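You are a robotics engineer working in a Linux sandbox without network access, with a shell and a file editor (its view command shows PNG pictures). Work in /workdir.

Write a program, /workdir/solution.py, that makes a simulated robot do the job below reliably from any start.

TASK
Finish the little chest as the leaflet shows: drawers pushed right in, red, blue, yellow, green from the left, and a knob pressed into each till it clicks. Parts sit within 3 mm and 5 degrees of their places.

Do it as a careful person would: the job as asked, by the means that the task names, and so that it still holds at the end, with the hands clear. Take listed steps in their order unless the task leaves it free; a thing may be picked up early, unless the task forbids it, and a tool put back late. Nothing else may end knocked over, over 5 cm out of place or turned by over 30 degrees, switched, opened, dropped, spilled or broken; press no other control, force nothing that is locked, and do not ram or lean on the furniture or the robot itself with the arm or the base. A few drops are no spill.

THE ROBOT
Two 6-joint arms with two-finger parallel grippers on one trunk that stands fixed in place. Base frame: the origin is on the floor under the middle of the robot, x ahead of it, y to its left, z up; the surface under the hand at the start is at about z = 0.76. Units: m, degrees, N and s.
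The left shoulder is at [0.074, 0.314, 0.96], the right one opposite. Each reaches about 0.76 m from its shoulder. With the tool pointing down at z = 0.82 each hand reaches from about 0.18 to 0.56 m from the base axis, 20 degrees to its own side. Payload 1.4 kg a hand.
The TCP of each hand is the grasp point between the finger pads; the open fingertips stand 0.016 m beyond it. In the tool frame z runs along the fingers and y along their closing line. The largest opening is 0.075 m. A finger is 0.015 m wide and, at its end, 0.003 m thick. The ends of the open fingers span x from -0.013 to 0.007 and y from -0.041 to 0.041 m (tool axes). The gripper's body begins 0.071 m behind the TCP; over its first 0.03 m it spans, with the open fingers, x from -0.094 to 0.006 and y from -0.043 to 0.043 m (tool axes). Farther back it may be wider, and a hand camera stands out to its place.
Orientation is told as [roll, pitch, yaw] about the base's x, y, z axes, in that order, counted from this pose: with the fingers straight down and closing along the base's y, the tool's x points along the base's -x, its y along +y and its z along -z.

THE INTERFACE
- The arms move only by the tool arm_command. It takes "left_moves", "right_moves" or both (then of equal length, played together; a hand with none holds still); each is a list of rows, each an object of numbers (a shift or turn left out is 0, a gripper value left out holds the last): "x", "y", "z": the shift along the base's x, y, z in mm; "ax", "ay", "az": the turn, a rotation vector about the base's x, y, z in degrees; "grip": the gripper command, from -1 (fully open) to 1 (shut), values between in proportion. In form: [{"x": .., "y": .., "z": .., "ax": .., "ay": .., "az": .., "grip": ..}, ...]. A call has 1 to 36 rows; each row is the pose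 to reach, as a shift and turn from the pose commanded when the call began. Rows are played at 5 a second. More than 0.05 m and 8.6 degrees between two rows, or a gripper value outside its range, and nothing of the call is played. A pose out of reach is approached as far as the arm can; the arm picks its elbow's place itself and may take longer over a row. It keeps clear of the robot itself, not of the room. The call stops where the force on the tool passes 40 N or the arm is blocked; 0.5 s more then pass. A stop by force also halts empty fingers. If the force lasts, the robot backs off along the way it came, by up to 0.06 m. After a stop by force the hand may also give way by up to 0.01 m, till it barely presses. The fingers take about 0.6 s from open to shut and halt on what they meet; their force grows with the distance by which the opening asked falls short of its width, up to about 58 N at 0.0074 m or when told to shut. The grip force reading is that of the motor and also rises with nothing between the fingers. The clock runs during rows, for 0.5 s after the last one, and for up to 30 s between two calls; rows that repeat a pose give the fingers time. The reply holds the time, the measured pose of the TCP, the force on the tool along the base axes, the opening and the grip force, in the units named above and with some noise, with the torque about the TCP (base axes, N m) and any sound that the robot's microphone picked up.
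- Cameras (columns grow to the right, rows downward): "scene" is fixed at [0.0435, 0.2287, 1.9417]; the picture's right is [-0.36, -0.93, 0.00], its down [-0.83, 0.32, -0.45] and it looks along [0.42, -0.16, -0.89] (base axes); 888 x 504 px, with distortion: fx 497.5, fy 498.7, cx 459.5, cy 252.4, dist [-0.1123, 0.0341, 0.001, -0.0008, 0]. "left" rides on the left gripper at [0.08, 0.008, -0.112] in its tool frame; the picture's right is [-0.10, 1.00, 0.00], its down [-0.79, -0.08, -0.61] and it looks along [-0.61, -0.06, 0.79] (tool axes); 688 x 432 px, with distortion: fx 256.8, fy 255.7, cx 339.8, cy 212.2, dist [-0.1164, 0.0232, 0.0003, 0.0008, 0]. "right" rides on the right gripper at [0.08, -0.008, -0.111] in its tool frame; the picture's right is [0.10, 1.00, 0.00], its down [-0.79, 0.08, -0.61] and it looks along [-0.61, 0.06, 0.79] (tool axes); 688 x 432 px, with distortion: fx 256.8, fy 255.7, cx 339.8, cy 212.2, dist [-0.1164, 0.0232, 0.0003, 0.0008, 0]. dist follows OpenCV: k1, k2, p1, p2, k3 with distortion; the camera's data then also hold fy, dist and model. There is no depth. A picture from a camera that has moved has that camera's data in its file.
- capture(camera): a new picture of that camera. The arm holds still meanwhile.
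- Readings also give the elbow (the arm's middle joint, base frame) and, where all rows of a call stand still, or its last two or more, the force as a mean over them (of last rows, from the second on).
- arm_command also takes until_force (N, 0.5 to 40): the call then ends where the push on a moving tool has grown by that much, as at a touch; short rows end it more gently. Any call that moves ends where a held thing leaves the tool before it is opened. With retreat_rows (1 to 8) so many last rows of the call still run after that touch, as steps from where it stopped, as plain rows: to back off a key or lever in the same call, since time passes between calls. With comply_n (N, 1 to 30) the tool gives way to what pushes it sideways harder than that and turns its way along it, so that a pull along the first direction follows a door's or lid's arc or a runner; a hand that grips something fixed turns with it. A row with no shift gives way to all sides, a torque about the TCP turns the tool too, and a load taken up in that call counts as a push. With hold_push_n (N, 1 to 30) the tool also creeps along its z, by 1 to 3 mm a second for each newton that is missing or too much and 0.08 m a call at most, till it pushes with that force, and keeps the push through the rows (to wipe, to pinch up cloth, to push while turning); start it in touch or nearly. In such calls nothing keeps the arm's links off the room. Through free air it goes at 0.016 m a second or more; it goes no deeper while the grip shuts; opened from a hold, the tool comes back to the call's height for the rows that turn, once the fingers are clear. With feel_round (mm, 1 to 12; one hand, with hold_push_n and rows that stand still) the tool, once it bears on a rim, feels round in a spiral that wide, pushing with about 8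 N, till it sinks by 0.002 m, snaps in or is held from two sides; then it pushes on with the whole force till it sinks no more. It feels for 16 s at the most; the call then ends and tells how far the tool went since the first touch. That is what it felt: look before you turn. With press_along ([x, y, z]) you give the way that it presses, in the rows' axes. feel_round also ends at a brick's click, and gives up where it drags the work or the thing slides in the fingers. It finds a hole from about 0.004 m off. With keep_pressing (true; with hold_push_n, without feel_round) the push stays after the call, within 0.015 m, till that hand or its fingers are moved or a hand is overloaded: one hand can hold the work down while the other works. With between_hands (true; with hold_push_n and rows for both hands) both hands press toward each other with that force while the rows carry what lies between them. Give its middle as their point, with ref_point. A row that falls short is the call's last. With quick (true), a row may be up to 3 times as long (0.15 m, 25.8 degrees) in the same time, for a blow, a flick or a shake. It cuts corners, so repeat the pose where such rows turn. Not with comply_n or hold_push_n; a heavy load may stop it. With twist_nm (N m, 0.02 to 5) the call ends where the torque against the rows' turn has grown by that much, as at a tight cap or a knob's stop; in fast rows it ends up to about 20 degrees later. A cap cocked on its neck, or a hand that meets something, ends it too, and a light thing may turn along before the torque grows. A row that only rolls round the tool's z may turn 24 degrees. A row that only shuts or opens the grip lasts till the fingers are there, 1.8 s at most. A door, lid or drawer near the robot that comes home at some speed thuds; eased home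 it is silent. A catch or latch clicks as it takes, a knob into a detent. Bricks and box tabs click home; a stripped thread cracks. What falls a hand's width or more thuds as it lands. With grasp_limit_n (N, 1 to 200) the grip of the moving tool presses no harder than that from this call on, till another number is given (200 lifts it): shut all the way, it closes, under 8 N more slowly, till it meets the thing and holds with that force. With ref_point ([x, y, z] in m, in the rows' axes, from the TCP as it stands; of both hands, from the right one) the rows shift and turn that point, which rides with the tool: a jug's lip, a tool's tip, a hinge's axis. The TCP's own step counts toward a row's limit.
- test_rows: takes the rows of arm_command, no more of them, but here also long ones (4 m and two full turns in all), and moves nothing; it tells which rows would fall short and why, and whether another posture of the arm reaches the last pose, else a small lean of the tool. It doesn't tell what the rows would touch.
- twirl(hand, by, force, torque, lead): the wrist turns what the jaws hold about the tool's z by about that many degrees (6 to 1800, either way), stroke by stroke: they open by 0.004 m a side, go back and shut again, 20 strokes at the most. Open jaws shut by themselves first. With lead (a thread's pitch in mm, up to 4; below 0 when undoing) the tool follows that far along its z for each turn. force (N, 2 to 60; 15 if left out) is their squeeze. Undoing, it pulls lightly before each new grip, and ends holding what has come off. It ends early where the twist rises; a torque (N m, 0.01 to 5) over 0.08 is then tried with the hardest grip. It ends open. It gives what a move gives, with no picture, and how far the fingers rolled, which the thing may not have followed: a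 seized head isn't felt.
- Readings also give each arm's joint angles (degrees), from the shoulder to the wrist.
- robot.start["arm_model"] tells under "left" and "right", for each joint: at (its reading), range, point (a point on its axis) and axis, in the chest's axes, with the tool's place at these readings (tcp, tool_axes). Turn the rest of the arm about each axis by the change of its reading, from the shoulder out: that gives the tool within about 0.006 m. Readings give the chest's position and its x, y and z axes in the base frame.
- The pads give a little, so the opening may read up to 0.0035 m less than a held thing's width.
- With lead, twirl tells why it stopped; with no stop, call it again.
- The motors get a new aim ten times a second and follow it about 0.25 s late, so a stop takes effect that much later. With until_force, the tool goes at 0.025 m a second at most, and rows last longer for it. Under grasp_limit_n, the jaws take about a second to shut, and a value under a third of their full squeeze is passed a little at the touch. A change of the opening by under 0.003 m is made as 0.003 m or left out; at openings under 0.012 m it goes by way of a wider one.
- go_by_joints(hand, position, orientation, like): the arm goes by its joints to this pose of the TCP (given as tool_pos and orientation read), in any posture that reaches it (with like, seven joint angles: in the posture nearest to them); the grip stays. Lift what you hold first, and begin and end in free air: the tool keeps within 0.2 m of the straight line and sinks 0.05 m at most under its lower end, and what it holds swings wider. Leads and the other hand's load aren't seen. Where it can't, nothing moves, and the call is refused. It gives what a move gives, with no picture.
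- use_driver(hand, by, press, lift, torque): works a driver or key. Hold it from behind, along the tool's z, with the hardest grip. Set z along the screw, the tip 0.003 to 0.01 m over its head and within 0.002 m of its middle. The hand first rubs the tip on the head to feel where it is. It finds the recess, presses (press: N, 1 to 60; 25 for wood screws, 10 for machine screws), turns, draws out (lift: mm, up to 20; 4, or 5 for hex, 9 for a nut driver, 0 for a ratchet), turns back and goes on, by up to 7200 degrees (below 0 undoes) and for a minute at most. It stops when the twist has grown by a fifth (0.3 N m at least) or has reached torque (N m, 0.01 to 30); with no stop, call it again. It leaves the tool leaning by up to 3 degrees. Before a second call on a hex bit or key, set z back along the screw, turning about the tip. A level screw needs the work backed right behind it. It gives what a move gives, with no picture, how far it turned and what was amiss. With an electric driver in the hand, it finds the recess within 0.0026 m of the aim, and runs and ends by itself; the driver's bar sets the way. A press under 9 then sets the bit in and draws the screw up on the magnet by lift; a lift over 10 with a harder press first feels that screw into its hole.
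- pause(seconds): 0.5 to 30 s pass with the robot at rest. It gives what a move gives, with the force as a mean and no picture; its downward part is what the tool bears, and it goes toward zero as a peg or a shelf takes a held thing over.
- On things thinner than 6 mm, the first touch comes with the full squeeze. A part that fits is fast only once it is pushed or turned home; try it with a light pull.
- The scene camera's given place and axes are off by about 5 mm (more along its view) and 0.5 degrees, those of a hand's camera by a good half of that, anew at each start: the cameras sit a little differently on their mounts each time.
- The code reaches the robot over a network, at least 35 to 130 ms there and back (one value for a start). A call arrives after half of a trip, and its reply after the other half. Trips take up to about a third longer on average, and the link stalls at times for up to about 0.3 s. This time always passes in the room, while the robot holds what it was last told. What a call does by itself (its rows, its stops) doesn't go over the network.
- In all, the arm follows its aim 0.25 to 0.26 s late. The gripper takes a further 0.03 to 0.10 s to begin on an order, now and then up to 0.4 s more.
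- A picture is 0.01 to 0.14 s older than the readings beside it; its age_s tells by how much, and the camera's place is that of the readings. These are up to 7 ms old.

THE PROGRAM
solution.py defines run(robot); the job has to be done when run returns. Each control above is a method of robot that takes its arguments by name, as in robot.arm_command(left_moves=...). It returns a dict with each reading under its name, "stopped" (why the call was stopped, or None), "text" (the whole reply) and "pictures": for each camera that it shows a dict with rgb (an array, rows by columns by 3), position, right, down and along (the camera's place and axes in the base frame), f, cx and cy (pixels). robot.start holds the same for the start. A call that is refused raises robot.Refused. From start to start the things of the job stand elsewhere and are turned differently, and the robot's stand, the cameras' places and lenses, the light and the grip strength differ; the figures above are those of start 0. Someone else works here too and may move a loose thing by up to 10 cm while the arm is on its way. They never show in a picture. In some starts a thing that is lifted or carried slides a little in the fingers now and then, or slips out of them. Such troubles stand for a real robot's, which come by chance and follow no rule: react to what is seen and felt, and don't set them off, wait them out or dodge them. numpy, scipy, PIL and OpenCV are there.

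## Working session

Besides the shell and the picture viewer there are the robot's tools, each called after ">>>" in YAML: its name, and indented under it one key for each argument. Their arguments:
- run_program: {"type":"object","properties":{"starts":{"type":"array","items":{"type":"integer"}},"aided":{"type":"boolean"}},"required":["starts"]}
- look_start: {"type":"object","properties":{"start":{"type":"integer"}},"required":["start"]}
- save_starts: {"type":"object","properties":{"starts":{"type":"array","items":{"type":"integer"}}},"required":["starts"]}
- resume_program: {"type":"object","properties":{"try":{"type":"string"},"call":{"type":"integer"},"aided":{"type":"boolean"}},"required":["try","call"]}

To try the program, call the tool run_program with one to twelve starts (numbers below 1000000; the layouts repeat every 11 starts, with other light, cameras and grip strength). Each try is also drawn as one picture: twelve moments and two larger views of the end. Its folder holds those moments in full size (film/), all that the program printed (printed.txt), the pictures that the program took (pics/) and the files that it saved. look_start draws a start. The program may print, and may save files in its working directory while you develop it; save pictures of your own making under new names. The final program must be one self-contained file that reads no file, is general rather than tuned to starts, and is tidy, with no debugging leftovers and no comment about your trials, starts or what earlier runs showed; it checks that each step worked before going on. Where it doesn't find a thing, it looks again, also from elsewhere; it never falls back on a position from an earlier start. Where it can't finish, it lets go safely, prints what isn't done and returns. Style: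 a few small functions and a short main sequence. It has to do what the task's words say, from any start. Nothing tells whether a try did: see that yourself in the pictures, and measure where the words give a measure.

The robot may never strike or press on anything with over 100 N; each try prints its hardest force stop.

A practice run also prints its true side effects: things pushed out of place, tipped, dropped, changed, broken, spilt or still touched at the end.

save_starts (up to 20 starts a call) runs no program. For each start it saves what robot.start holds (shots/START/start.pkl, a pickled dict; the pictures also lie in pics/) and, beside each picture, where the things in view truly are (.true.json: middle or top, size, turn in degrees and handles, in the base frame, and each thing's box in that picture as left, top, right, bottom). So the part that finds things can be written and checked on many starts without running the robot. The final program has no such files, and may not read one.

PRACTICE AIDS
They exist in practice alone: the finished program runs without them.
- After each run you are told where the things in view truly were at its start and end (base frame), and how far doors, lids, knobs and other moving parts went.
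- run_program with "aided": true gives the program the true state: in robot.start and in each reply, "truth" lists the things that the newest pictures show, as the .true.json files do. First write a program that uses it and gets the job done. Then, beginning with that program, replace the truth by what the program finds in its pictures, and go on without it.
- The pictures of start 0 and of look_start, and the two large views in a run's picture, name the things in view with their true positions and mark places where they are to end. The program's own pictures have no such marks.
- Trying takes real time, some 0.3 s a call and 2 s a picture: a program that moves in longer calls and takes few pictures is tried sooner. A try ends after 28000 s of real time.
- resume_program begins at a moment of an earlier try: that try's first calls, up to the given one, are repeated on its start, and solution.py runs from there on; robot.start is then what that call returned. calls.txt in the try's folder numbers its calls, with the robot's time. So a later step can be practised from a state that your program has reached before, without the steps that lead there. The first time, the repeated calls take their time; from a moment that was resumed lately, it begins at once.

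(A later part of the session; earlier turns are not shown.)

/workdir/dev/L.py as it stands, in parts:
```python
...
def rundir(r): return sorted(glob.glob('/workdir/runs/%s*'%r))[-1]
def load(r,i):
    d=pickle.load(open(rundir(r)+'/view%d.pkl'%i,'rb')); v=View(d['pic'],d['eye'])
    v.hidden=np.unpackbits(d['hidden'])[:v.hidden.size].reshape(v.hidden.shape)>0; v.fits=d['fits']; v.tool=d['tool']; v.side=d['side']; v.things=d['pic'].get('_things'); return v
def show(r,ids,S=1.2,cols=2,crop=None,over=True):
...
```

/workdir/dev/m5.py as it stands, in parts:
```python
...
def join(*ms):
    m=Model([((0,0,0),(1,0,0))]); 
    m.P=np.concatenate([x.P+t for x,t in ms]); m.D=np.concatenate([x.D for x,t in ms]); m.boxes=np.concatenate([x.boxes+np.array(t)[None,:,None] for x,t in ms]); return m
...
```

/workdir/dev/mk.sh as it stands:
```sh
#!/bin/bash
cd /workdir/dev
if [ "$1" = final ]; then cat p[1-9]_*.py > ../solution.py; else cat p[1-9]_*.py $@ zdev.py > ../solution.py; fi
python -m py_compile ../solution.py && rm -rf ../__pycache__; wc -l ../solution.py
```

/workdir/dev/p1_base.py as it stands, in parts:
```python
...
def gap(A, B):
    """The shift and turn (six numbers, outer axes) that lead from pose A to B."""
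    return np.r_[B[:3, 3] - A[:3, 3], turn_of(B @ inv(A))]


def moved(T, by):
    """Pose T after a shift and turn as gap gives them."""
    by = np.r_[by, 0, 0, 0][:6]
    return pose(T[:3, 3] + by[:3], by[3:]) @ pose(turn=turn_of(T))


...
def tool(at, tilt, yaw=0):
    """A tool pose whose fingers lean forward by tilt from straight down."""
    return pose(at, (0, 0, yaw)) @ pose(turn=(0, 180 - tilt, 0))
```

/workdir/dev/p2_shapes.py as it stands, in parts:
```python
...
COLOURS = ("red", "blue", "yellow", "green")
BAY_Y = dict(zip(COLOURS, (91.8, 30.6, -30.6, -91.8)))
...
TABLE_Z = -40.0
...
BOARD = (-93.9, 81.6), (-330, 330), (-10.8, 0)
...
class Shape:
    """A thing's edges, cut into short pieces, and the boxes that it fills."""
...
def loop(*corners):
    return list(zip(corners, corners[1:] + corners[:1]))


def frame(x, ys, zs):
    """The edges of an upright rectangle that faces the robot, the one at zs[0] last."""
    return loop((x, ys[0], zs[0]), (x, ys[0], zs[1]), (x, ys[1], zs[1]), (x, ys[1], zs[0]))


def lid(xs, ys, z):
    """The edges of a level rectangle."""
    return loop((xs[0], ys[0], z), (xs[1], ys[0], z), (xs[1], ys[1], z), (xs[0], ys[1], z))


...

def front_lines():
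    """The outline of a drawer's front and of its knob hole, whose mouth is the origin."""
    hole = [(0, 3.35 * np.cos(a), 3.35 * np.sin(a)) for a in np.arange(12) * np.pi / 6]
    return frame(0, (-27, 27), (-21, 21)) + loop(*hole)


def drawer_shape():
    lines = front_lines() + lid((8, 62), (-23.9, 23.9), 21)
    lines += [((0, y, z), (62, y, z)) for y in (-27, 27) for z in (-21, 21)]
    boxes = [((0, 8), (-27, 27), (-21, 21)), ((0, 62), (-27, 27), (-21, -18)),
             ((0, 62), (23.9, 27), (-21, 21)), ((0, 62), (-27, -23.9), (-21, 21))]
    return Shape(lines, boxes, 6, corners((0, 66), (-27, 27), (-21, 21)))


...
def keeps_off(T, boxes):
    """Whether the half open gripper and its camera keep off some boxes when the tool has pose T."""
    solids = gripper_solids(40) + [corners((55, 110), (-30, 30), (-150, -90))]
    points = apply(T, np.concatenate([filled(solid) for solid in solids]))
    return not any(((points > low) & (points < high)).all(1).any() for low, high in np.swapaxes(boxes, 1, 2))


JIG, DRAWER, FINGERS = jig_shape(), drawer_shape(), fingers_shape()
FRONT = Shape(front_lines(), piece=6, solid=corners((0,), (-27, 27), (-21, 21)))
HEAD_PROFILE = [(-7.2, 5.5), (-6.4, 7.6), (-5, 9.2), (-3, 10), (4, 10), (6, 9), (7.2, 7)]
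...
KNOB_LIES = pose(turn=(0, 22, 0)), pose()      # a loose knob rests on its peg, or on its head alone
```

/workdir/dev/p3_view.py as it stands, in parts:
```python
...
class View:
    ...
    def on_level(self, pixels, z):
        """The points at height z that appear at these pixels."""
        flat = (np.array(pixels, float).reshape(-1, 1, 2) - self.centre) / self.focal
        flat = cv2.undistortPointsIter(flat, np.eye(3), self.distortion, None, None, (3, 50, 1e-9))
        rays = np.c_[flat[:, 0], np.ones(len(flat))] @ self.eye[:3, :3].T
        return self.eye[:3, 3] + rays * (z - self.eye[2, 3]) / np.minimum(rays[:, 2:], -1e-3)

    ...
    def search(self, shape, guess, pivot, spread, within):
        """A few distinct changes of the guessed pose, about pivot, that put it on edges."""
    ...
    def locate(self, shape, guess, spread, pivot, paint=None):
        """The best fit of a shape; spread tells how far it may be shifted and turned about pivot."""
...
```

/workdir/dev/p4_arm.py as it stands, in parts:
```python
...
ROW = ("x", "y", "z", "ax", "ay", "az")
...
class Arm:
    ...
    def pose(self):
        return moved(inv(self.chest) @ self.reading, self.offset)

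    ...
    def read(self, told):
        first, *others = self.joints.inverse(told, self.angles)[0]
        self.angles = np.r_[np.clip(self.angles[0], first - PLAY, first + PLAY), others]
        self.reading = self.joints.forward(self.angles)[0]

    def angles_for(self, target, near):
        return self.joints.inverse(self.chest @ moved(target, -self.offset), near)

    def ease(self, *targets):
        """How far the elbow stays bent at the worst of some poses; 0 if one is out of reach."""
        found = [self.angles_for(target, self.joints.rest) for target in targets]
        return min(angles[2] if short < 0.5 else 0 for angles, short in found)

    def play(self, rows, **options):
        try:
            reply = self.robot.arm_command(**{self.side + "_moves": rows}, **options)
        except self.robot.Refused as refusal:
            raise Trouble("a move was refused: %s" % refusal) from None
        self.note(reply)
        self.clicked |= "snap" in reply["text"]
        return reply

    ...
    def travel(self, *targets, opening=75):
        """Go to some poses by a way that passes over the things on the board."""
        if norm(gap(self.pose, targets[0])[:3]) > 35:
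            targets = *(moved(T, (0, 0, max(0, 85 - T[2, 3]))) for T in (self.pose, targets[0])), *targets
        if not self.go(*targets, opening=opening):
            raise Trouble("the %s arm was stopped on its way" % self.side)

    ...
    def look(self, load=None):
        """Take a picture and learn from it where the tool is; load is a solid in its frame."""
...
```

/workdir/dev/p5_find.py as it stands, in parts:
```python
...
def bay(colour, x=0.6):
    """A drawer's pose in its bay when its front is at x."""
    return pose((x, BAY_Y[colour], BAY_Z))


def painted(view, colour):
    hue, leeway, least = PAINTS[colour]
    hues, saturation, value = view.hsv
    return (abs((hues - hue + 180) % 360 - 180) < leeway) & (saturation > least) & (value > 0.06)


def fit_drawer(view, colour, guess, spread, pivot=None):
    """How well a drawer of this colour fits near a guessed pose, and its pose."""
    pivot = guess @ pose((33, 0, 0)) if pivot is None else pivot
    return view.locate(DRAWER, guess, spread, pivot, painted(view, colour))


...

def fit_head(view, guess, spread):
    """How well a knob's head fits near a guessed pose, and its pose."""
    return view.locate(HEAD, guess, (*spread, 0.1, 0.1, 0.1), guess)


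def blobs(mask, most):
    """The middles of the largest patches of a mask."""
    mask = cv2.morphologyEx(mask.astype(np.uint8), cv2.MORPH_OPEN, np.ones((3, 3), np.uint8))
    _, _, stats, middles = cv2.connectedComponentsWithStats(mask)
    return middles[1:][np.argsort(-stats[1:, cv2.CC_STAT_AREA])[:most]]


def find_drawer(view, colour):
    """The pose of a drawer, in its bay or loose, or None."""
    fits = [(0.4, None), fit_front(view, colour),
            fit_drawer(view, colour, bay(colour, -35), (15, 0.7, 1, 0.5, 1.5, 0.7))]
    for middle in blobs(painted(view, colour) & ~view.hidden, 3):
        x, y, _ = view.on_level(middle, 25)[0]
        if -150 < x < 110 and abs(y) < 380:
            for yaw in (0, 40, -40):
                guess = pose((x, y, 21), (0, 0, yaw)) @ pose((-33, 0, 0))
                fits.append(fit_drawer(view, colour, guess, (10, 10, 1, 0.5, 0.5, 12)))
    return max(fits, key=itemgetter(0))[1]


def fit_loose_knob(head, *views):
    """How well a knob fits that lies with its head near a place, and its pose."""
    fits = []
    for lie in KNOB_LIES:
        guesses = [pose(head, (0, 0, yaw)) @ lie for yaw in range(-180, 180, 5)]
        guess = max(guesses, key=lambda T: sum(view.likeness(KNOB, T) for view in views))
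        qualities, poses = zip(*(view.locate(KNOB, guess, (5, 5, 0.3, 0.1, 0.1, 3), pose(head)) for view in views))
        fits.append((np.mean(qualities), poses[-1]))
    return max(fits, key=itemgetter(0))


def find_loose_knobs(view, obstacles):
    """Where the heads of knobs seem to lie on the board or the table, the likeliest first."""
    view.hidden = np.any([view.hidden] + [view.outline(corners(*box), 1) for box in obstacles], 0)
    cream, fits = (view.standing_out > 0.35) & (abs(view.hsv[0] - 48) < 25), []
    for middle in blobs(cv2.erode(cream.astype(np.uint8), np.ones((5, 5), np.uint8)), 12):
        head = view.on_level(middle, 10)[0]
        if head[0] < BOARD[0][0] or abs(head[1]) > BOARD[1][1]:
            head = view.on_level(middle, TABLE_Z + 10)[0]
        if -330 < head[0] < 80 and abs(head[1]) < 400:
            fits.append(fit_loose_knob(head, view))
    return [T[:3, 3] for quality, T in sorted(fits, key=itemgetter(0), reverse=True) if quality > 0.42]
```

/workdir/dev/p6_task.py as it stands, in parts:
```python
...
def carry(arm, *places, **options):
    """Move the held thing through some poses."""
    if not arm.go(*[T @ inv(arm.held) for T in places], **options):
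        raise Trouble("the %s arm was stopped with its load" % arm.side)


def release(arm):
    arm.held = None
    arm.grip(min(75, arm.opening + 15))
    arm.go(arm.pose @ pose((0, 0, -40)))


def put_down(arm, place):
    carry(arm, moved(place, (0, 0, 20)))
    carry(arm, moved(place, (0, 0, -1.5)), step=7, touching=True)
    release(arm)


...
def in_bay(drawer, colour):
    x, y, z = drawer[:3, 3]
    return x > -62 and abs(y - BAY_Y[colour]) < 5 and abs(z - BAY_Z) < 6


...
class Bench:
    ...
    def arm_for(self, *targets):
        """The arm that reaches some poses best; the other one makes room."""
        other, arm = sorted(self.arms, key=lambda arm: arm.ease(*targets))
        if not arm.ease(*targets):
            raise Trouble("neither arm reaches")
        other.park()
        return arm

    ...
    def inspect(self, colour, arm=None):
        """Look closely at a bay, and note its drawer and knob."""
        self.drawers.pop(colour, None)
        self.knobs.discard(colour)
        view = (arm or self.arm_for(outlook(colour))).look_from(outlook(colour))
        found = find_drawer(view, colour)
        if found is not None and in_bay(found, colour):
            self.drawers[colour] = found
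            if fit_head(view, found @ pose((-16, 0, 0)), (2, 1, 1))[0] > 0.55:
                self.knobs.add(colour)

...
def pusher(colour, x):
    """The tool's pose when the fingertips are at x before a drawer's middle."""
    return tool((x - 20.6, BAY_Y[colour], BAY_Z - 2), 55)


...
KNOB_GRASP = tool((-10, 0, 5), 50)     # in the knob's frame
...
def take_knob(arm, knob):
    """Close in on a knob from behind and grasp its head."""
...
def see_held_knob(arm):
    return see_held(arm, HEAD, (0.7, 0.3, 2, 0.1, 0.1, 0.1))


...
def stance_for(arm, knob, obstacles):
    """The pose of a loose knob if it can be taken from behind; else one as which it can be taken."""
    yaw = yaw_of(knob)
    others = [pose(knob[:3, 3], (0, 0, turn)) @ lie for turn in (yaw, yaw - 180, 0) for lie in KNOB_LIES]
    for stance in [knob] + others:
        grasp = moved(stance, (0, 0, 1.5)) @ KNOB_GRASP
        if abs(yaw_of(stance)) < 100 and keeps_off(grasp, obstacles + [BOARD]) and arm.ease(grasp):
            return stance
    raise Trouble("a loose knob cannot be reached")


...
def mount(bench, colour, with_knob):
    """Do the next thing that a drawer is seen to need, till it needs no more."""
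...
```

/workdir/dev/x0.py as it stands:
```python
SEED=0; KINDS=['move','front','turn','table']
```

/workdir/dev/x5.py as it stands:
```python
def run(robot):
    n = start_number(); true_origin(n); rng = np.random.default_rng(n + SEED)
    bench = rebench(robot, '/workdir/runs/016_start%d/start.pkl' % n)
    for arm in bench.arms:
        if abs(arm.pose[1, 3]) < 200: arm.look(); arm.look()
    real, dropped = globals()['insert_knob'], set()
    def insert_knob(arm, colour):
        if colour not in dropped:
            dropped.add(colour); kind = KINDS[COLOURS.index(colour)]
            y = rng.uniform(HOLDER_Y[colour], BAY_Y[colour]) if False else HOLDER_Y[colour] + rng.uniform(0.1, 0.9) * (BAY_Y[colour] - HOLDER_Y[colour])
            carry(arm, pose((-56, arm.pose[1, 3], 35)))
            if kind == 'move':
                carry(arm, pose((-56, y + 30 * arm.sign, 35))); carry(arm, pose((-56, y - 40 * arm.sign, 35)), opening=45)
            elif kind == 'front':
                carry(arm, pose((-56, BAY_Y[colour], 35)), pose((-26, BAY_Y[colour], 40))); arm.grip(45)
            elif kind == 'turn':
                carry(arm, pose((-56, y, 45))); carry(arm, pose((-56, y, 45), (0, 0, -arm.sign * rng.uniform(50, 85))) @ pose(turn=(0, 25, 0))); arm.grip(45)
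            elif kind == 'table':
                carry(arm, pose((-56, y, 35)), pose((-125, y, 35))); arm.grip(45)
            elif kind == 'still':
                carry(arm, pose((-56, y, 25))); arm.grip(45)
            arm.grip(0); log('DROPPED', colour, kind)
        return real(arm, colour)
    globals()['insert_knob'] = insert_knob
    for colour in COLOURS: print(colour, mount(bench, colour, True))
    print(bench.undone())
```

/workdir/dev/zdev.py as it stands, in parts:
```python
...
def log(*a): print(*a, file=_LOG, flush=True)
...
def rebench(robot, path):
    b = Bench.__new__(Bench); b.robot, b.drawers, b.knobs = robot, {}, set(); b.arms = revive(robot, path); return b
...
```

```bash
cd /workdir/dev; cat > rl.py <<'EOF'
import sys,re,glob
R=sorted(glob.glob('/workdir/runs/%s*'%sys.argv[1]))[-1]; prev=None; last=''
for l in open(R+'/log.txt'):
    l=l.rstrip()
    m=re.search(r'#(\d+) (view\d+|t\d+)',l)
    if m:
        call=m.group(1)
        if m.group(2)[0]=='v': view=m.group(2)[4:]
        if 'heard' in l or 'stop' in l: print('   #%s %s'%(call,l[l.index(']',l.index('F['))+1:].strip()[:80]))
    elif re.match(r'(< search_knob|< stance|! |DROPPED|> put_down|depth|< draw_knob False|Traceback|> take_knob|< pick)',l):
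        t=re.sub(r'\s+',' ',l)
        if l.startswith('! '):
            if t.split(' ',2)[2]==prev: continue
            prev=t.split(' ',2)[2]
        else: prev=None
        if l.startswith('depth'): t=t[:10]
        print('#%s v%s %s'%(call,view,t[:110]))
EOF
python rl.py 019 | head -75
```

```text
#7 v6 > take_knob (left, [ 51.3 210.0 31.6 | 0.0 0.0 0.0])
#20 v10 DROPPED red move
#21 v10 ! see_held the load has slipped out of the fingers
#27 v12 < draw_knob False
#33 v15 < search_knob [ -43.3 198.3 10.0 | 0.5 22.0 -2.7]
#33 v15 < stance_for [ -43.3 198.3 10.0 | 0.5 22.0 -2.7]
#35 v16 > take_knob (left, [ -42.1 197.7 11.3 | 0.5 22.0 -2.7])
#45 v20 depth 10.1
   #49 heard: snap
#60 v24 < draw_knob False
#70 v29 < search_knob [ -81.8 321.0 -30.0 | -0.0 -0.0 -114.1]
#70 v29 ! stance_for a loose knob cannot be reached
#76 v32 < draw_knob False
#82 v35 < search_knob [ -83.5 0.5 -30.0 |-15.6 18.2 80.0]
#82 v35 ! stance_for a loose knob cannot be reached
#86 v37 > take_knob (left, [ 51.3 275.0 31.6 | 0.0 0.0 0.0])
#97 v40 DROPPED blue front
#98 v40 ! see_held the load has slipped out of the fingers
#104 v42 < draw_knob False
#110 v45 < search_knob [ -20.9 32.8 10.0 | -0.0 0.0 1.8]
#110 v45 < stance_for [ -20.9 32.8 10.0 | -0.0 0.0 1.8]
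#112 v46 > take_knob (left, [ -20.9 33.0 11.5 | -0.0 0.0 1.8])
#126 v52 depth 9.86
   #129 heard: snap
#137 v54 > take_knob (right, [ 51.3 -275.0 31.6 | 0.0 0.0 0.0])
#153 v59 DROPPED yellow turn
#154 v59 ! see_held the load has slipped out of the fingers
#162 v61 < draw_knob False
#168 v64 < search_knob [ -49.6 -185.1 10.0 |-13.7 19.1 70.3]
#168 v64 < stance_for [ -49.6 -185.1 10.0 |-13.7 19.1 70.3]
#170 v65 > take_knob (right, [ -50.4 -185.2 11.6 |-13.7 19.1 70.3])
#182 v70 depth 9.05
   #186 heard: snap
#199 v74 < draw_knob False
#251 v100 ! search_knob the knob for the yellow drawer is nowhere to be seen
#257 v102 > take_knob (right, [ 51.3 -210.0 31.6 | 0.0 0.0 0.0])
#268 v105 DROPPED green table
#269 v105 ! see_held the load has slipped out of the fingers
#275 v107 < draw_knob False
#281 v110 < search_knob [ -81.5 21.3 -29.9 |-14.6 18.7 74.9]
#281 v110 ! stance_for a loose knob cannot be reached
#285 v112 < draw_knob False
#291 v115 < search_knob [-126.8 -113.3 -30.0 | -0.0 0.0 3.0]
#291 v115 < stance_for [-126.8 -113.3 -30.0 | -0.0 0.0 3.0]
#293 v116 > take_knob (right, [-125.2 -112.8 -28.5 | -0.0 0.0 3.0])
#304 v121 ! take_knob the fingers missed their aim
#310 v123 < draw_knob False
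#316 v126 < search_knob [-127.0 -113.4 -30.0 | 0.0 0.0 -3.2]
#316 v126 < stance_for [-127.0 -113.4 -30.0 | 0.0 0.0 -3.2]
#318 v127 > take_knob (right, [-125.0 -113.2 -28.4 | 0.0 0.0 -3.2])
#329 v132 ! take_knob the fingers missed their aim
#335 v134 < draw_knob False
#341 v137 < search_knob [-126.8 -113.3 -30.0 | -0.0 0.0 4.0]
#341 v137 < stance_for [-126.8 -113.3 -30.0 | -0.0 0.0 4.0]
#343 v138 > take_knob (right, [-125.0 -112.1 -28.5 | -0.0 0.0 4.0])
#354 v143 ! take_knob the fingers missed their aim
#360 v145 < draw_knob False
#370 v150 < search_knob [-126.6 -113.3 -30.0 | -0.0 0.0 5.6]
#370 v150 < stance_for [-126.6 -113.3 -30.0 | -0.0 0.0 5.6]
#372 v151 > take_knob (right, [-125.3 -112.9 -28.5 | -0.0 0.0 5.6])
#383 v156 ! take_knob the fingers missed their aim
#389 v158 < draw_knob False
#399 v163 < search_knob [-126.8 -113.2 -30.0 | -0.0 0.0 3.6]
#399 v163 < stance_for [-126.8 -113.2 -30.0 | -0.0 0.0 3.6]
#401 v164 > take_knob (right, [-125.0 -112.6 -28.5 | -0.0 0.0 3.6])
#412 v169 ! take_knob the fingers missed their aim
#418 v171 < draw_knob False
#428 v176 < search_knob [-126.9 -113.7 -30.0 | -0.0 0.0 5.9]
#428 v176 < stance_for [-126.9 -113.7 -30.0 | -0.0 0.0 5.9]
#430 v177 > take_knob (right, [-125.2 -113.1 -28.5 | -0.0 0.0 5.9])
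#441 v182 ! take_knob the fingers missed their aim
#447 v184 < draw_knob False
#453 v187 < search_knob [-126.8 -113.3 -30.0 | -0.0 0.0 4.4]
#453 v187 < stance_for [-126.8 -113.3 -30.0 | -0.0 0.0 4.4]
#455 v188 > take_knob (right, [-125.1 -112.4 -28.5 | -0.0 0.0 4.4])
```

```bash
cd /workdir/dev; L=../runs/019_start8/log.txt; grep -A14 "#49 t" $L | cut -c1-140 | grep -v miss; grep -A14 "#186 t" $L | cut -c1-140 | grep -v miss; grep -A30 "#293 view" $L | cut -c1-140; grep -E "fit_head" -B4 $L | grep -A4 "fit_front" | grep -E "view|fit_front|fit_head" | cut -c1-120 | head -30; python - <<'EOF'
exec(open('/workdir/dev/L.py').read())
show('019',[22,72,116,121],S=1.1)
EOF
```

```text
  #49 t305 l n2 [ -18.0   92.0   46.6 |  0.7 -49.0  -1.0] w18.2 F[-11.9   0.7  10. ]   heard: snap
  #50 t306 l n2 [ -18.4   93.0   47.0 |  0.8 -49.3  -0.7] w18.2 F[ 1.5 -1.2  1.1]   
  #51 t307 l n2 [ -18.4   92.8   46.9 |  0.7 -49.3  -0.6] w33.0 F[-0.2 -0.2  0.6]   
  #52 t308 l n3 [ -48.7   92.5   72.5 | -0.1 -49.6   0.1] w33.0 F[ 3.7 -1.8 -1. ]   
  #53 t310 l n4 [ -69.7   91.6   69.8 |  0.2 -40.0  -0.0] w74.6 F[ 1.7 -2.1 -2.1]   
  #54 view21 l q0.91 [ -68.5   92.6   70.3 | -0.0 -40.2  -0.3] moved by [ 1.2  1.   0.4 -0.2 -0.2 -0.4]
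    = fit_front (0.61, [   0.8   92.3   39.2 | -0.0  -0.0   0.0])
    = fit_drawer (0.35, [  40.9   78.7   21.3 | -0.0   0.0  26.6])
    = fit_drawer (0.62, [  65.0  125.4   21.0 | -0.1   0.2 -84.6])
    = find_drawer [  65.0  125.4   21.0 | -0.1   0.2 -84.6]
  #55 t312 l n3 [ -70.5   93.6   69.3 |  0.5 -40.0  -0.1] w74.6 F[-0.1  1.2 -0.7]   
  #56 view22 l q0.92 [ -70.2   93.3   69.8 |  0.5 -40.0  -0.2] moved by [ 0.3 -0.3  0.5 -0.  -0.  -0.1]
  #186 t562 r n2 [ -22.9  -31.3   45.6 | -1.7 -48.2   2.3] w18.2 F[-9.2  0.1  5. ]   heard: snap
  #187 t563 r n2 [ -22.5  -32.9   45.7 | -1.3 -48.8   1.3] w18.2 F[-1.6  1.   0.8]   
  #188 t564 r n2 [ -22.5  -32.9   45.8 | -1.3 -48.8   1.3] w33.3 F[1.3 1.5 0. ]   
  #189 t565 r n3 [ -52.0  -33.3   71.0 | -1.3 -49.3   1.3] w33.3 F[2.3 3.3 0.2]   
  #190 t566 r n4 [ -70.6  -30.6   71.6 |  0.3 -39.9  -0.4] w74.9 F[-2.9 -2.5 -0.2]   
  #191 view71 r q0.78 [ -68.8  -29.7   70.3 |  0.7 -39.9  -0.6] moved by [ 1.8  1.  -1.2  0.3  0.   0. ]
    = fit_front (0.43, [   1.5  -31.0   39.4 |  0.0  -0.0  -0.0])
    = fit_drawer (0.34, [  51.0  -54.5   21.6 | -0.1   0.1  62.8])
    = fit_drawer (0.59, [  63.4    7.2   21.6 |  0.2   0.2 -81.1])
    = find_drawer [  63.4    7.2   21.6 |  0.2   0.2 -81.1]
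  #192 t574 r n27 [ -89.9 -449.7  138.7 | -0.1 -20.1   0.1] w74.9 F[-1.3  1.3 -0.2]   
  #193 t580 l n26 [ -70.5  -30.0   69.7 |  0.6 -40.0  -0.8] w74.9 F[-0.2 -0.1 -0.2]   
  #293 view116 r q0.78 [-156.5 -115.4   66.1 | -0.9 -49.1   3.4] moved by [-4.2 -0.3  5.6 -0.1  1.  -0.6]
    = fit_head (0.52, [-125.2 -112.8  -30.0 | -0.0   0.0   3.0])
> take_knob (right, [-125.2 -112.8  -28.5 | -0.0   0.0   3.0])
  #294 t834 r n13 [-155.8 -115.1   64.7 | -1.3 -49.1   3.8] w39.9 F[0.  0.5 1. ]   right hand out of reach, approached as far as the arm can
      miss [-20.6  -1.8  88.2  -0.9   0.8  -0.2]
  #295 view117 r q0.77 [-156.0 -114.7   64.8 | -1.1 -49.1   3.7] moved by [-0.2  0.5  0.1  0.1  0.  -0. ]
  #296 t836 r n13 [-156.1 -115.0   65.0 | -1.3 -49.1   3.9] w39.9 F[-0.2 -0.2  0.8]   right hand out of reach, approached as far as the arm 
      miss [-20.9  -1.6  88.5  -0.9   0.8  -0.1]
  #297 view118 r q0.76 [-156.1 -114.7   64.8 | -1.1 -49.1   3.7] moved by [ 0.   0.3 -0.2  0.1  0.  -0.1]
  #298 t838 r n13 [-155.6 -114.5   65.0 | -1.1 -49.2   3.5] w39.9 F[-0.1  1.1  0.9]   right hand out of reach, approached as far as the arm 
      miss [-20.4  -1.1  88.5  -0.7   0.8  -0.3]
  #299 view119 r q0.76 [-155.7 -113.8   64.5 | -1.0 -49.2   3.5] moved by [-0.1  0.7 -0.5  0.1  0.   0. ]
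  #300 t840 r n13 [-155.6 -114.1   64.7 | -1.1 -49.2   3.6] w39.9 F[-0.1  0.6  1.6]   right hand out of reach, approached as far as the arm 
      miss [-20.4  -0.7  88.1  -0.8   0.8  -0.3]
  #301 view120 r q0.76 [-155.7 -113.9   64.4 | -1.0 -49.2   3.5] moved by [-0.   0.2 -0.2  0.1  0.   0. ]
  #302 t842 r n13 [-155.7 -114.3   64.7 | -1.1 -49.2   3.6] w39.9 F[ 0.3 -0.9  1.1]   right hand out of reach, approached as far as the arm 
      miss [-20.5  -0.9  88.1  -0.8   0.7  -0.3]
  #303 view121 r q0.76 [-155.7 -114.0   64.4 | -1.0 -49.2   3.5] moved by [-0.1  0.2 -0.3  0.1  0.   0. ]
  #304 t843 r n2 [-155.3 -113.5   64.8 | -0.8 -49.3   3.4] w0.0 F[0.2 0.  1.4]   
! take_knob the fingers missed their aim
! pick_up_knob the fingers missed their aim
! mount_knob the fingers missed their aim
  #305 t844 r n2 [-155.6 -113.5   64.7 | -0.8 -49.2   3.4] w14.9 F[-1.   0.  -0.4]   
  #306 t846 r n3 [-186.5 -113.5   93.6 | -0.4 -49.7   3.4] w14.9 F[ 1.5  1.  -2.1]   
      miss [-0.6  1.2  2.8  0.3 -0.5  0.3]
  #307 t848 r n10 [ -69.6  -92.8   68.6 | -0.3 -39.9  -0.1] w74.9 F[0.2 0.3 1.1]   
      miss [ 0.4 -1.  -1.4 -0.2  0.1 -0.3]
  #308 view122 r q0.79 [ -67.7  -93.8   67.1 | -0.6 -39.9   0.3] moved by [ 1.9 -1.1 -1.5 -0.2 -0.   0.1]
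    = fit_front (0.65, [   1.2  -92.0   39.4 |  0.0  -0.0  -0.0])
    = fit_drawer (0.37, [  -2.3  -91.6   40.9 | -0.0   1.0  -0.1])
    = fit_drawer (0.33, [  42.9  -96.2   21.5 |  0.0   0.2  -6.1])
    = fit_front (0.65, [   1.0   92.3   39.2 |  0.0  -0.0   0.0])
    = fit_head (0.98, [ -14.9   92.2   39.9 |  0.0  -0.0   0.0])
    = fit_front (0.46, [   0.8   30.4   39.2 | -0.0  -0.0  -0.0])
    = fit_head (0.99, [ -14.7   30.4   39.8 | -0.0  -0.0  -0.0])
    = fit_front (0.63, [   1.4  -92.1   39.4 |  0.0  -0.0  -0.0])
    = fit_head (0.05, [ -14.6  -92.1   39.4 |  0.0  -0.0  -0.0])
    = fit_front (0.64, [   1.3  -92.0   39.4 |  0.0  -0.0  -0.0])
    = fit_head (0.06, [ -14.6  -92.4   39.4 |  0.0  -0.0  -0.0])
```

View /workdir/v/a.png

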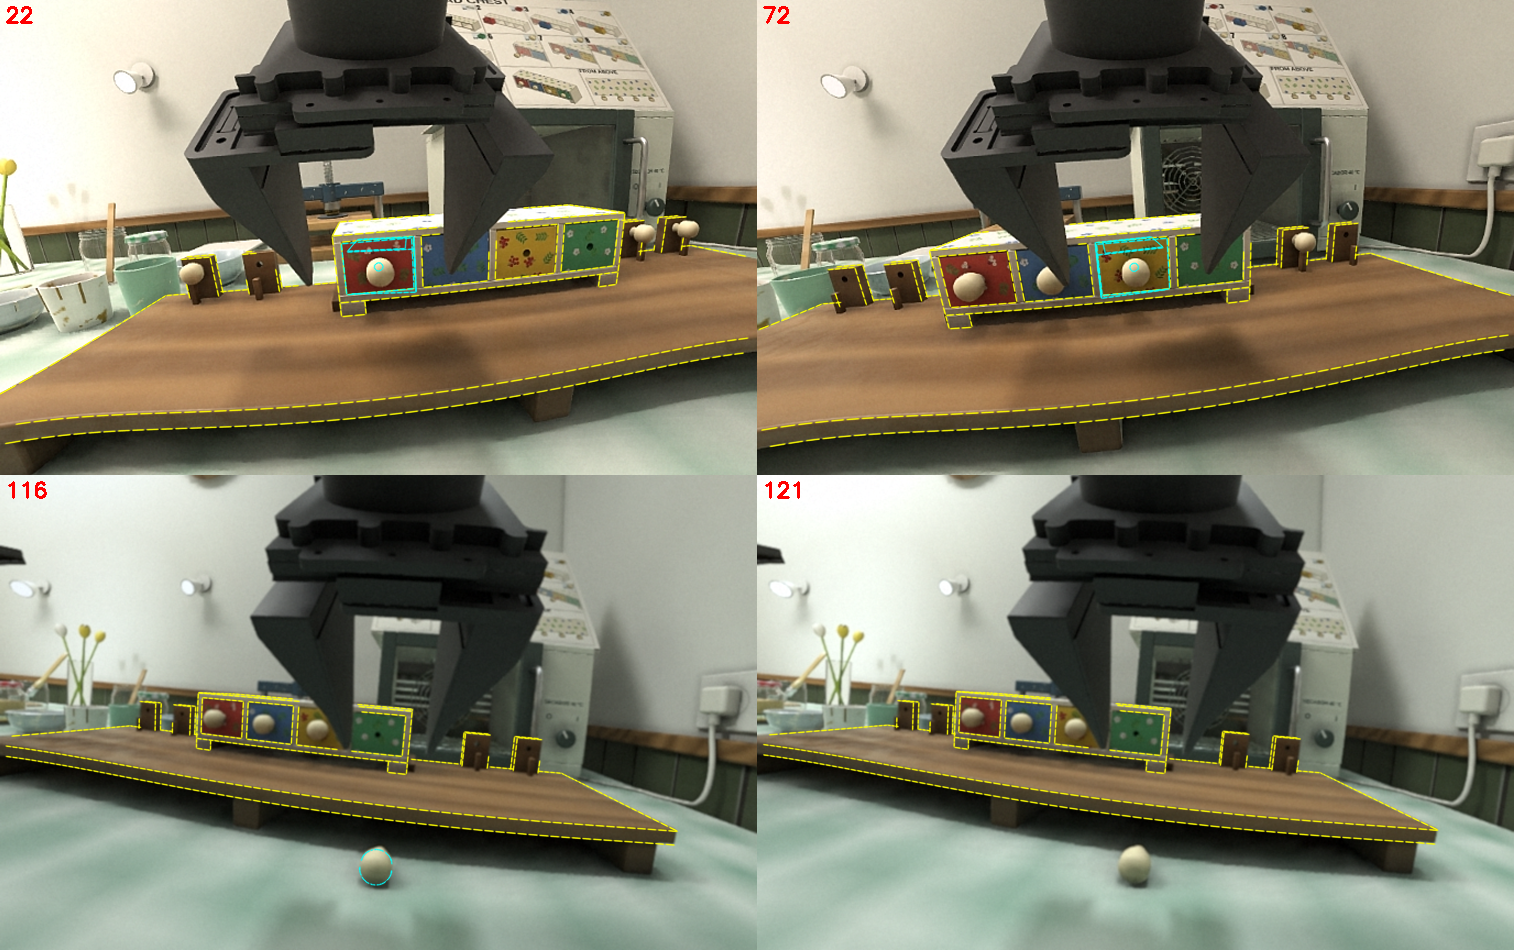

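```bash
cd /workdir/dev; cat > x6.py <<'EOF'


def run(robot):
    bench = rebench(robot, '/workdir/runs/016_start8/start.pkl')
    arm = bench.arms[1]; first = True
    for x, y, z, tilt, yaw in [(-135, -113, -23, 50, 0), (-135, -113, -23, 28, 0), (-135, -30, -23, 28, 0), (-170, -30, -23, 28, 0), (-220, -30, -23, 28, 0), (-135, -230, -23, 50, 0), (-95, -30, 16, 50, 0), (-75, -30, 16, 50, 0), (-95, -30, 18, 28, 0),
        (-45, -200, 18, 28, 110), (-45, -200, 18, 28, -110), (-45, -200, 18, 28, 80), (-45, -200, 18, 28, -80), (-60, -30, 18, 28, -60), (-60, -30, 18, 28, 80), (-130, -100, -22, 28, -70), (-130, -100, -22, 28, 70), (-210, -30, 120, 10, 0), (-108, -30, 37, 55, 0)]:
        T = tool((x, y, z), tilt, yaw)
        via = moved(T, (0, 0, 100))
        rows = [dict(zip(ROW, gap(arm.reading, arm.chest @ P).round(2).tolist())) for P in (via, T)]
        r = robot.test_rows(right_moves=rows)
        if first: print(list(r)); first = False
        a, short = arm.angles_for(T, arm.joints.rest)
        print((x, y, z, tilt, yaw), a.round(), round(short, 1), r['text'][:330])
EOF
./mk.sh x6.py
```

```text
1160 ../solution.py
```

>>> resume_program:
  try: "016_start8"
  call: 97

```text
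start 8: the program ran to its end; ended at 229 s after 20 calls; force stops 0; side effects: none; picture: runs/020_start8/film.png
truly, at the start (base frame, m): red drawer middle [0.418, -0.17, 0.821], turned -90.0 degrees; blue drawer middle [0.418, -0.255, 0.821], turned -90.0 degrees; yellow drawer middle [0.418, 0.23, 0.821], turned -90.0 degrees; green drawer middle [0.418, 0.315, 0.821], turned -90.0 degrees; drawer knob middle [0.518, 0.305, 0.832], turned -90.0 degrees; drawer knob middle [0.518, 0.24, 0.832], turned -90.0 degrees; drawer knob middle [0.518, -0.18, 0.832], turned -90.0 degrees; drawer knob middle [0.518, -0.245, 0.832], turned -90.0 degrees; mixing cup middle [0.582, 0.408, 0.795], turned -90.0 degrees; drying box knob middle [0.644, -0.354, 0.84], turned to -35.0 degrees (shut -35.0, open 35.0); paint cup middle [0.57, 0.5, 0.79], turned -90.0 degrees; drying box door middle [0.651, -0.176, 0.887], turned to 0.0 degrees (shut 0.0, open 110.0); chest work board middle [0.455, 0.03, 0.805], turned -90.0 degrees; small chest middle [0.495, 0.03, 0.834], turned -90.0 degrees; drying box plug middle [0.57, -0.548, 0.92], turned -180.0 degrees; drying box cord middle [0.622, -0.49, 0.791]
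truly, at the end (base frame, m): red drawer middle [0.493, 0.123, 0.839], turned -90.0 degrees; blue drawer middle [0.493, 0.061, 0.839], turned -90.0 degrees; yellow drawer middle [0.493, 0.0, 0.839], turned -90.0 degrees; green drawer middle [0.493, -0.061, 0.839], turned -90.0 degrees; drawer knob middle [0.518, 0.304, 0.832], turned -86.0 degrees; drawer knob middle [0.518, 0.239, 0.832], turned -86.0 degrees; drawer knob middle [0.518, -0.181, 0.832], turned -86.0 degrees; drawer knob middle [0.518, -0.246, 0.832], turned -86.0 degrees; chest work board middle [0.455, 0.03, 0.805], turned -90.0 degrees; small chest middle [0.496, 0.03, 0.834], turned -90.0 degrees; paint cup middle [0.57, 0.5, 0.79], turned -90.0 degrees; mixing cup middle [0.582, 0.408, 0.795], turned -90.0 degrees; drying box door middle [0.651, -0.176, 0.887], turned to 0.0 degrees (shut 0.0, open 110.0); glue bowl middle [0.57, 0.615, 0.78], turned -90.0 degrees; bead jar lid middle [0.72, 0.51, 0.847], turned -90.0 degrees; 34 mm flat brush middle [0.328, 0.802, 0.774], turned -155.0 degrees
truly, parts that move: drying box knob turns from -35 (shut) to 35 (open) degrees: -35 at the start, -35 to -35 on the way, -35 at the end; drying box door turns from 0 (shut) to 110 (open) degrees: 0 at the start, 0 to 0 on the way, 0 at the end
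28, 0) [ 45.  21. 133.   6. 109.  41.] 0.0 every row is in reach
(-135, -30, -23, 28, 0) [ 54.  32. 114.  17. 112.  51.] 0.0 every row is in reach
(-170, -30, -23, 28, 0) [ 59.  29. 119.  17. 114.  56.] 0.0 right hand would fall short: row 2 (row 2: the arm would meet the robot's body; short by 0.029 m and 0.0 degrees; no clear posture reaches the last pose from here; it does with the tool turned by [0.0, 15.0, 0.0] degrees about the base axes)
(-220, -30, -23, 28, 0) [ 66.  25. 124.  18. 115.  64.] 0.0 right hand would fall short: row 2 (row 2: the arm would meet the robot's body; short by 0.029 m and 0.0 degrees; no clear posture reaches the last pose from here; it does with the tool turned by [0.0, 15.0, 0.0] degrees about the base axes)
(-135, -230, -23, 50, 0) [ 32.  13. 169. -47. 114.  22.] 0.0 right hand would fall short: row 2 (row 2: the arm would meet the robot's body; short by 0.08 m and 0.0 degrees; no clear posture reaches the last pose from here; it does with the tool turned by [-7.0, -11.0, -8.0] degrees about the base axes)
(-95, -30, 16, 50, 0) [ 57.  26. 122.  -2. 130.  44.] 0.0 every row is in reach
(-75, -30, 16, 50, 0) [ 54.  28. 120.  -3. 128.  42.] 0.0 every row is in reach
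(-95, -30, 18, 28, 0) [ 49.  30. 105.  26. 111.  46.] 0.0 every row is in reach
(-45, -200, 18, 28, 110) [ 14.  31. 103.  49.  62. -97.] 0.0 every row is in reach
(-45, -200, 18, 28, -110) [ 24.  40.  89.  72. 110. 118.] 81.2 right hand would fall short: row 1, 2 (row 1: joint 6 at its end (1 is at the shoulder); short by 0.026 m and 27.0 degrees; no clear posture reaches the last pose from here)
(-45, -200, 18, 28, 80) [ 15.  24. 115.  29.  65. -62.] 0.0 every row is in reach
(-45, -200, 18, 28, -80) [ 26.  33.  99.  56. 117. 108.] 0.0 every row is in reach
(-60, -30, 18, 28, -60) [ 47.  50.  70.  69. 117. 109.] 0.0 every row is in reach
(-60, -30, 18, 28, 80) [ 39.  34. 100.  25.  72. -38.] 0.0 every row is in reach
(-130, -100, -22, 28, -70) [ 47.  37. 104.  52. 115. 118.] 8.6 right hand would fall short: row 1, 2 (row 1: joint 6 at its end (1 is at the shoulder); short by 0.003 m and 3.0 degrees; no clear posture reaches the last pose from here; it does with the tool turned by [7.0, 12.0, -5.0] degrees about the base axes)
(-130, -100, -22, 28, 70) [ 38.  22. 132.   2.  76. -29.] 0.0 every row is in reach
(-210, -30, 120, 10, 0) [57. 18. 97. 60. 98. 57.] 0.0 every row is in reach
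(-108, -30, 37, 55, 0) [ 60.  22. 126.  -3. 135.  45.] 0.0 every row is in reach
```

```bash
cd /workdir/dev; python - <<'EOF'
s=open('p2_shapes.py').read()
old=s[s.index("def front_lines"):s.index("def drawer_shape")]
s=s.replace(old,'')
s=s.replace('''def drawer_shape():
    lines = front_lines() + lid((8, 62), (-23.9, 23.9), 21)
''','''def drawer_shape():
    """A drawer; the mouth of its knob hole is the origin."""
    hole = [(0, 3.35 * np.cos(a), 3.35 * np.sin(a)) for a in np.arange(12) * np.pi / 6]
    lines = frame(0, (-27, 27), (-21, 21)) + loop(*hole) + lid((8, 62), (-23.9, 23.9), 21)
''')
s=s.replace("FRONT = Shape(front_lines(), piece=6","FRONT = Shape(frame(0, (-27, 27), (-21, 21)), piece=6")
open('p2_shapes.py','w').write(s)

s=open('p5_find.py').read()
old=s[s.index("def fit_drawer"):s.index("def fit_head")]
s=s.replace(old,'''def fit_drawer(view, colour, guess, spread):
    """How well a drawer of this colour fits near a guessed pose, and its pose."""
    return view.locate(DRAWER, guess, spread, guess @ pose((33, 0, 0)), painted(view, colour))


def fit_bay(view, colour):
    """How well a drawer fits in its bay, shut or part way in, and its pose."""
    shut = view.locate(FRONT, bay(colour), (5, 0.6, 0.4, 0.2, 0.2, 0.2), bay(colour), painted(view, colour))
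    return max(shut, fit_drawer(view, colour, bay(colour, -35), (15, 0.7, 1, 0.5, 1.5, 0.7)), key=itemgetter(0))


''')
old=s[s.index("def find_drawer"):s.index("def fit_loose_knob")]
s=s.replace(old,'''def find_drawer(view, colour):
    """The pose of a drawer, in its bay or loose, or None."""
    fits = [(0.4, None), fit_bay(view, colour)]
    for middle in blobs(painted(view, colour) & ~view.hidden, 3):
        x, y, _ = view.on_level(middle, 25)[0]
        if -150 < x < (110 if abs(y) > 135 else -10) and abs(y) < 380:
            for yaw in (0, 40, -40):
                guess = pose((x, y, 21), (0, 0, yaw)) @ pose((-33, 0, 0))
                fits.append(fit_drawer(view, colour, guess, (10, 10, 1, 0.5, 0.5, 12)))
    return max(fits, key=itemgetter(0))[1]


''')
s=s.replace('''        if head[0] < BOARD[0][0] or abs(head[1]) > BOARD[1][1]:
            head = view.on_level(middle, TABLE_Z + 10)[0]
        if -330 < head[0] < 80 and abs(head[1]) < 400:
''','''        if not over_board(head):
            head = view.on_level(middle, TABLE_Z + 10)[0]
        if -330 < head[0] < 80 and abs(head[1]) < 400 and over_board(head) == (head[2] > 0):
''')
s=s.replace('''def fit_loose_knob''','''def over_board(point):
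    return BOARD[0][0] < point[0] and abs(point[1]) < BOARD[1][1]


def fit_loose_knob''')
open('p5_find.py','w').write(s)

s=open('p4_arm.py').read()
s=s.replace('''    def play(self, rows, **options):''','''    def reaches(self, target):
        """Whether the robot itself finds a pose in reach and clear of its body."""
        row = dict(zip(ROW, gap(self.reading, self.chest @ moved(target, -self.offset)).tolist()))
        return "fall short" not in self.robot.test_rows(**{self.side + "_moves": [row]})["text"]

    def play(self, rows, **options):''')
open('p4_arm.py','w').write(s)

s=open('p6_task.py').read()
s=s.replace('''        found = find_drawer(view, colour)
        if found is not None and in_bay(found, colour):
            self.drawers[colour] = found
''','''        quality, found = fit_bay(view, colour)
        if quality > 0.35 and in_bay(found, colour):
            self.drawers[colour] = found
''')
s=s.replace('''    others = [pose(knob[:3, 3], (0, 0, turn)) @ lie for turn in (yaw, yaw - 180, 0) for lie in KNOB_LIES]
''','''    others = [pose(knob[:3, 3], (0, 0, turn)) @ pose(turn=(0, pitch, 0))
              for turn in (yaw, yaw - 180, 0) for pitch in (22, 0, 10, 40)]
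''')
s=s.replace("keeps_off(grasp, obstacles + [BOARD]) and arm.ease(grasp):","keeps_off(grasp, obstacles + [BOARD]) and arm.reaches(grasp):")
open('p6_task.py','w').write(s)
EOF
cat > a10.py <<'EOF'
exec(open('/workdir/dev/L.py').read())
import re
for r in ['019']+['016_start%d'%n for n in (4,6,10,14)]:
    L=open(rundir(r)+'/log.txt').read(); out=[]
    for m in re.finditer(r'view(\d+) \w q[\d.]+ \[\s*(-?[\d.]+)\s+(-?[\d.]+)\s+(-?[\d.]+) \|\s*(-?[\d.]+)\s+(-?[\d.]+)',L):
        i,x,y,z,_,p=map(float,m.groups())
        if abs(x+70)<6 and abs(z-70)<6 and abs(p+40)<3 and len(out)<9:
            c=min(COLOURS,key=lambda c:abs(BAY_Y[c]-y)); v=load(r,int(i)); q,T=fit_bay(v,c)
            out.append('%s%d %.2f x%.1f k%.2f'%(c[0],i,q,T[0,3],fit_head(v,T@pose((-16,0,0)),(2,1,1))[0]))
    print(r,' | '.join(out))
EOF
python a10.py
```

```text
019 g3 0.66 x1.4 k0.07 | g4 0.66 x1.3 k0.06 | r11 0.90 x0.8 k0.07 | r21 0.84 x0.8 k0.99 | r22 0.89 x1.0 k0.99 | r30 0.83 x1.1 k0.98 | r36 0.90 x1.1 k0.98 | b41 0.76 x0.7 k0.11 | b53 0.64 x0.8 k0.99
016_start4 r10 0.68 x1.3 k0.18 | b17 0.56 x1.5 k0.10 | y24 0.66 x1.3 k0.11 | g36 0.75 x1.9 k0.16
016_start6 r10 0.67 x1.2 k0.09 | b17 0.92 x1.6 k0.12 | y25 0.91 x0.8 k0.15 | g31 0.77 x0.4 k0.06
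016_start10 r16 0.95 x1.1 k0.12 | b26 0.92 x1.4 k0.12 | y32 0.70 x1.4 k0.09 | g40 0.62 x1.3 k0.09
016_start14 r13 0.63 x1.3 k0.06 | b19 0.65 x1.2 k0.05 | y26 0.68 x1.4 k0.06 | g34 0.57 x1.2 k0.06
```

```bash
cd /workdir/dev; python - <<'EOF'
s=open('x5.py').read()
s=s.replace("""            elif kind == 'still':""","""            elif kind == 'back':
                y = 200 * arm.sign; lie = KNOB_LIES[0]; first = pose((-45, y, 10), (0, 0, -100 * arm.sign)) @ lie
                carry(arm, pose((-56, y, 45))); arm.look(); put_down(arm, first)
                stance = pose((-45, y, 11.5), (0, 0, 80 * arm.sign)) @ lie
                arm.travel(tool((-60, y, 90), 20), moved(stance @ KNOB_GRASP, (0, 0, 30)), opening=40); arm.look(); take_knob(arm, stance)
                carry(arm, moved(stance, (0, 0, 35)), pose((-56, 100 * arm.sign, 45)) @ lie); held = arm.held; put_down(arm, pose((-50, 100 * arm.sign, 12)) @ lie); arm.held = held
            elif kind == 'still':""")
s=s.replace("""    for colour in COLOURS: print(colour, mount(bench, colour, True))
""","""    for colour, out in zip(COLOURS, (3, 7, 14, 25)):
        print(colour, mount(bench, colour, True))
        if colour in bench.knobs and DRAG:
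            arm = bench.arm_for(pusher(colour, 0)); arm.travel(bay(colour, -40) @ KNOB_GRASP, opening=36); arm.look()
            take_knob(arm, bay(colour, -15)); carry(arm, bay(colour, -15 - out - 2), step=7); print('pulled to', see_held_knob(arm)[0, 3] + 16); release(arm)
            bench.inspect(colour, arm); print('seen', bench.drawers.get(colour, np.eye(4))[:3, 3], colour in bench.knobs, mount(bench, colour, True))
""")
open('x5.py','w').write(s)
EOF
echo "SEED=1; KINDS=['back','table','back','table']; DRAG=1" > x0.py; ./mk.sh x0.py x5.py
```

```text
1190 ../solution.py
```

>>> resume_program:
  try: "016_start8"
  call: 97

```text
start 8: the program ran to its end; ended at 1264 s after 591 calls; force stops 6, the hardest at 45 N; side effects: paint cup was pushed out of place; glue bowl was pushed out of place; picture: runs/021_start8/film.png
truly, at the start (base frame, m): red drawer middle [0.418, -0.17, 0.821], turned -90.0 degrees; blue drawer middle [0.418, -0.255, 0.821], turned -90.0 degrees; yellow drawer middle [0.418, 0.23, 0.821], turned -90.0 degrees; green drawer middle [0.418, 0.315, 0.821], turned -90.0 degrees; drawer knob middle [0.518, 0.305, 0.832], turned -90.0 degrees; drawer knob middle [0.518, 0.24, 0.832], turned -90.0 degrees; drawer knob middle [0.518, -0.18, 0.832], turned -90.0 degrees; drawer knob middle [0.518, -0.245, 0.832], turned -90.0 degrees; mixing cup middle [0.582, 0.408, 0.795], turned -90.0 degrees; drying box knob middle [0.644, -0.354, 0.84], turned to -35.0 degrees (shut -35.0, open 35.0); paint cup middle [0.57, 0.5, 0.79], turned -90.0 degrees; drying box door middle [0.651, -0.176, 0.887], turned to 0.0 degrees (shut 0.0, open 110.0); chest work board middle [0.455, 0.03, 0.805], turned -90.0 degrees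; small chest middle [0.495, 0.03, 0.834], turned -90.0 degrees; drying box plug middle [0.57, -0.548, 0.92], turned -180.0 degrees; drying box cord middle [0.622, -0.49, 0.791]
truly, at the end (base frame, m): red drawer middle [0.515, 0.405, 0.848], turned -92.0 degrees; blue drawer middle [0.513, 0.343, 0.845], turned -92.0 degrees; yellow drawer middle [0.512, 0.282, 0.843], turned -92.0 degrees; green drawer middle [0.51, 0.221, 0.84], turned -92.0 degrees; drawer knob middle [0.474, 0.314, 0.808], turned 138.0 degrees; drawer knob middle [0.475, 0.406, 0.848], turned -92.0 degrees; drawer knob middle [0.528, 0.106, 0.832], turned -107.0 degrees; drawer knob middle [0.404, 0.088, 0.81], turned 71.0 degrees; small chest middle [0.516, 0.314, 0.839], turned -92.0 degrees; chest work board middle [0.48, 0.317, 0.805], turned -93.0 degrees; drying box door middle [0.651, -0.176, 0.887], turned to 0.0 degrees (shut 0.0, open 110.0); mixing cup middle [0.607, 0.421, 0.795], turned -119.0 degrees; paint cup middle [0.614, 0.557, 0.79], turned -145.0 degrees; glue bowl middle [0.578, 0.685, 0.78], turned -80.0 degrees; bead jar lid middle [0.72, 0.51, 0.847], turned -90.0 degrees; 34 mm flat brush middle [0.328, 0.802, 0.774], turned -155.0 degrees
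truly, parts that move: drying box knob turns from -35 (shut) to 35 (open) degrees: -35 at the start, -35 to -35 on the way, -35 at the end; drying box door turns from 0 (shut) to 110 (open) degrees: 0 at the start, 0 to 0 on the way, 0 at the end
Trying again: the load has slipped out of the fingers
red True
pulled to -2.9785609382660105
seen [-4.5 91.8 39.2] True True
Trying again: the load has slipped out of the fingers
Trying again: the fingers missed their aim
Trying again: the fingers missed their aim
Trying again: the fingers missed their aim
Trying again: the fingers missed their aim
Trying again: the fingers missed their aim
Trying again: the fingers missed their aim
Trying again: the fingers missed their aim
Trying again: the fingers missed their aim
Trying again: the fingers missed their aim
Trying again: the fingers missed their aim
Trying again: the knob does not find the blue drawer's hole
blue False
Trying again: the yellow drawer is nowhere to be seen
Trying again: the right arm was stopped with its load
Trying again: the right arm was stopped on its way
Trying again: the right arm was stopped on its way
Trying again: the right arm was stopped on its way
Trying again: the right hand has lost sight of the chest
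Trying again: the right hand has lost sight of the chest
Trying again: the right hand has lost sight of the chest
Trying again: the right hand has lost sight of the chest
Trying again: the right arm was stopped on its way
Trying again: the right hand has lost sight of the chest
yellow False
Trying again: the right hand has lost sight of the chest
Trying again: the right hand has lost sight of the chest
Trying again: the right hand has lost sight of the chest
Trying again: the right hand has lost sight of the chest
Trying again: the right hand has lost sight of the chest
Trying again: the right hand has lost sight of the chest
Trying again: the right hand has lost sight of the chest
Trying again: the right hand has lost sight of the chest
Trying again: the right hand has lost sight of the chest
Trying again: the right hand has lost sight of the chest
Trying again: the right hand has lost sight of the chest
Trying again: the right hand has lost sight of the chest
green False
['yellow drawer', 'green drawer', 'blue knob', 'yellow knob', 'green knob']
```

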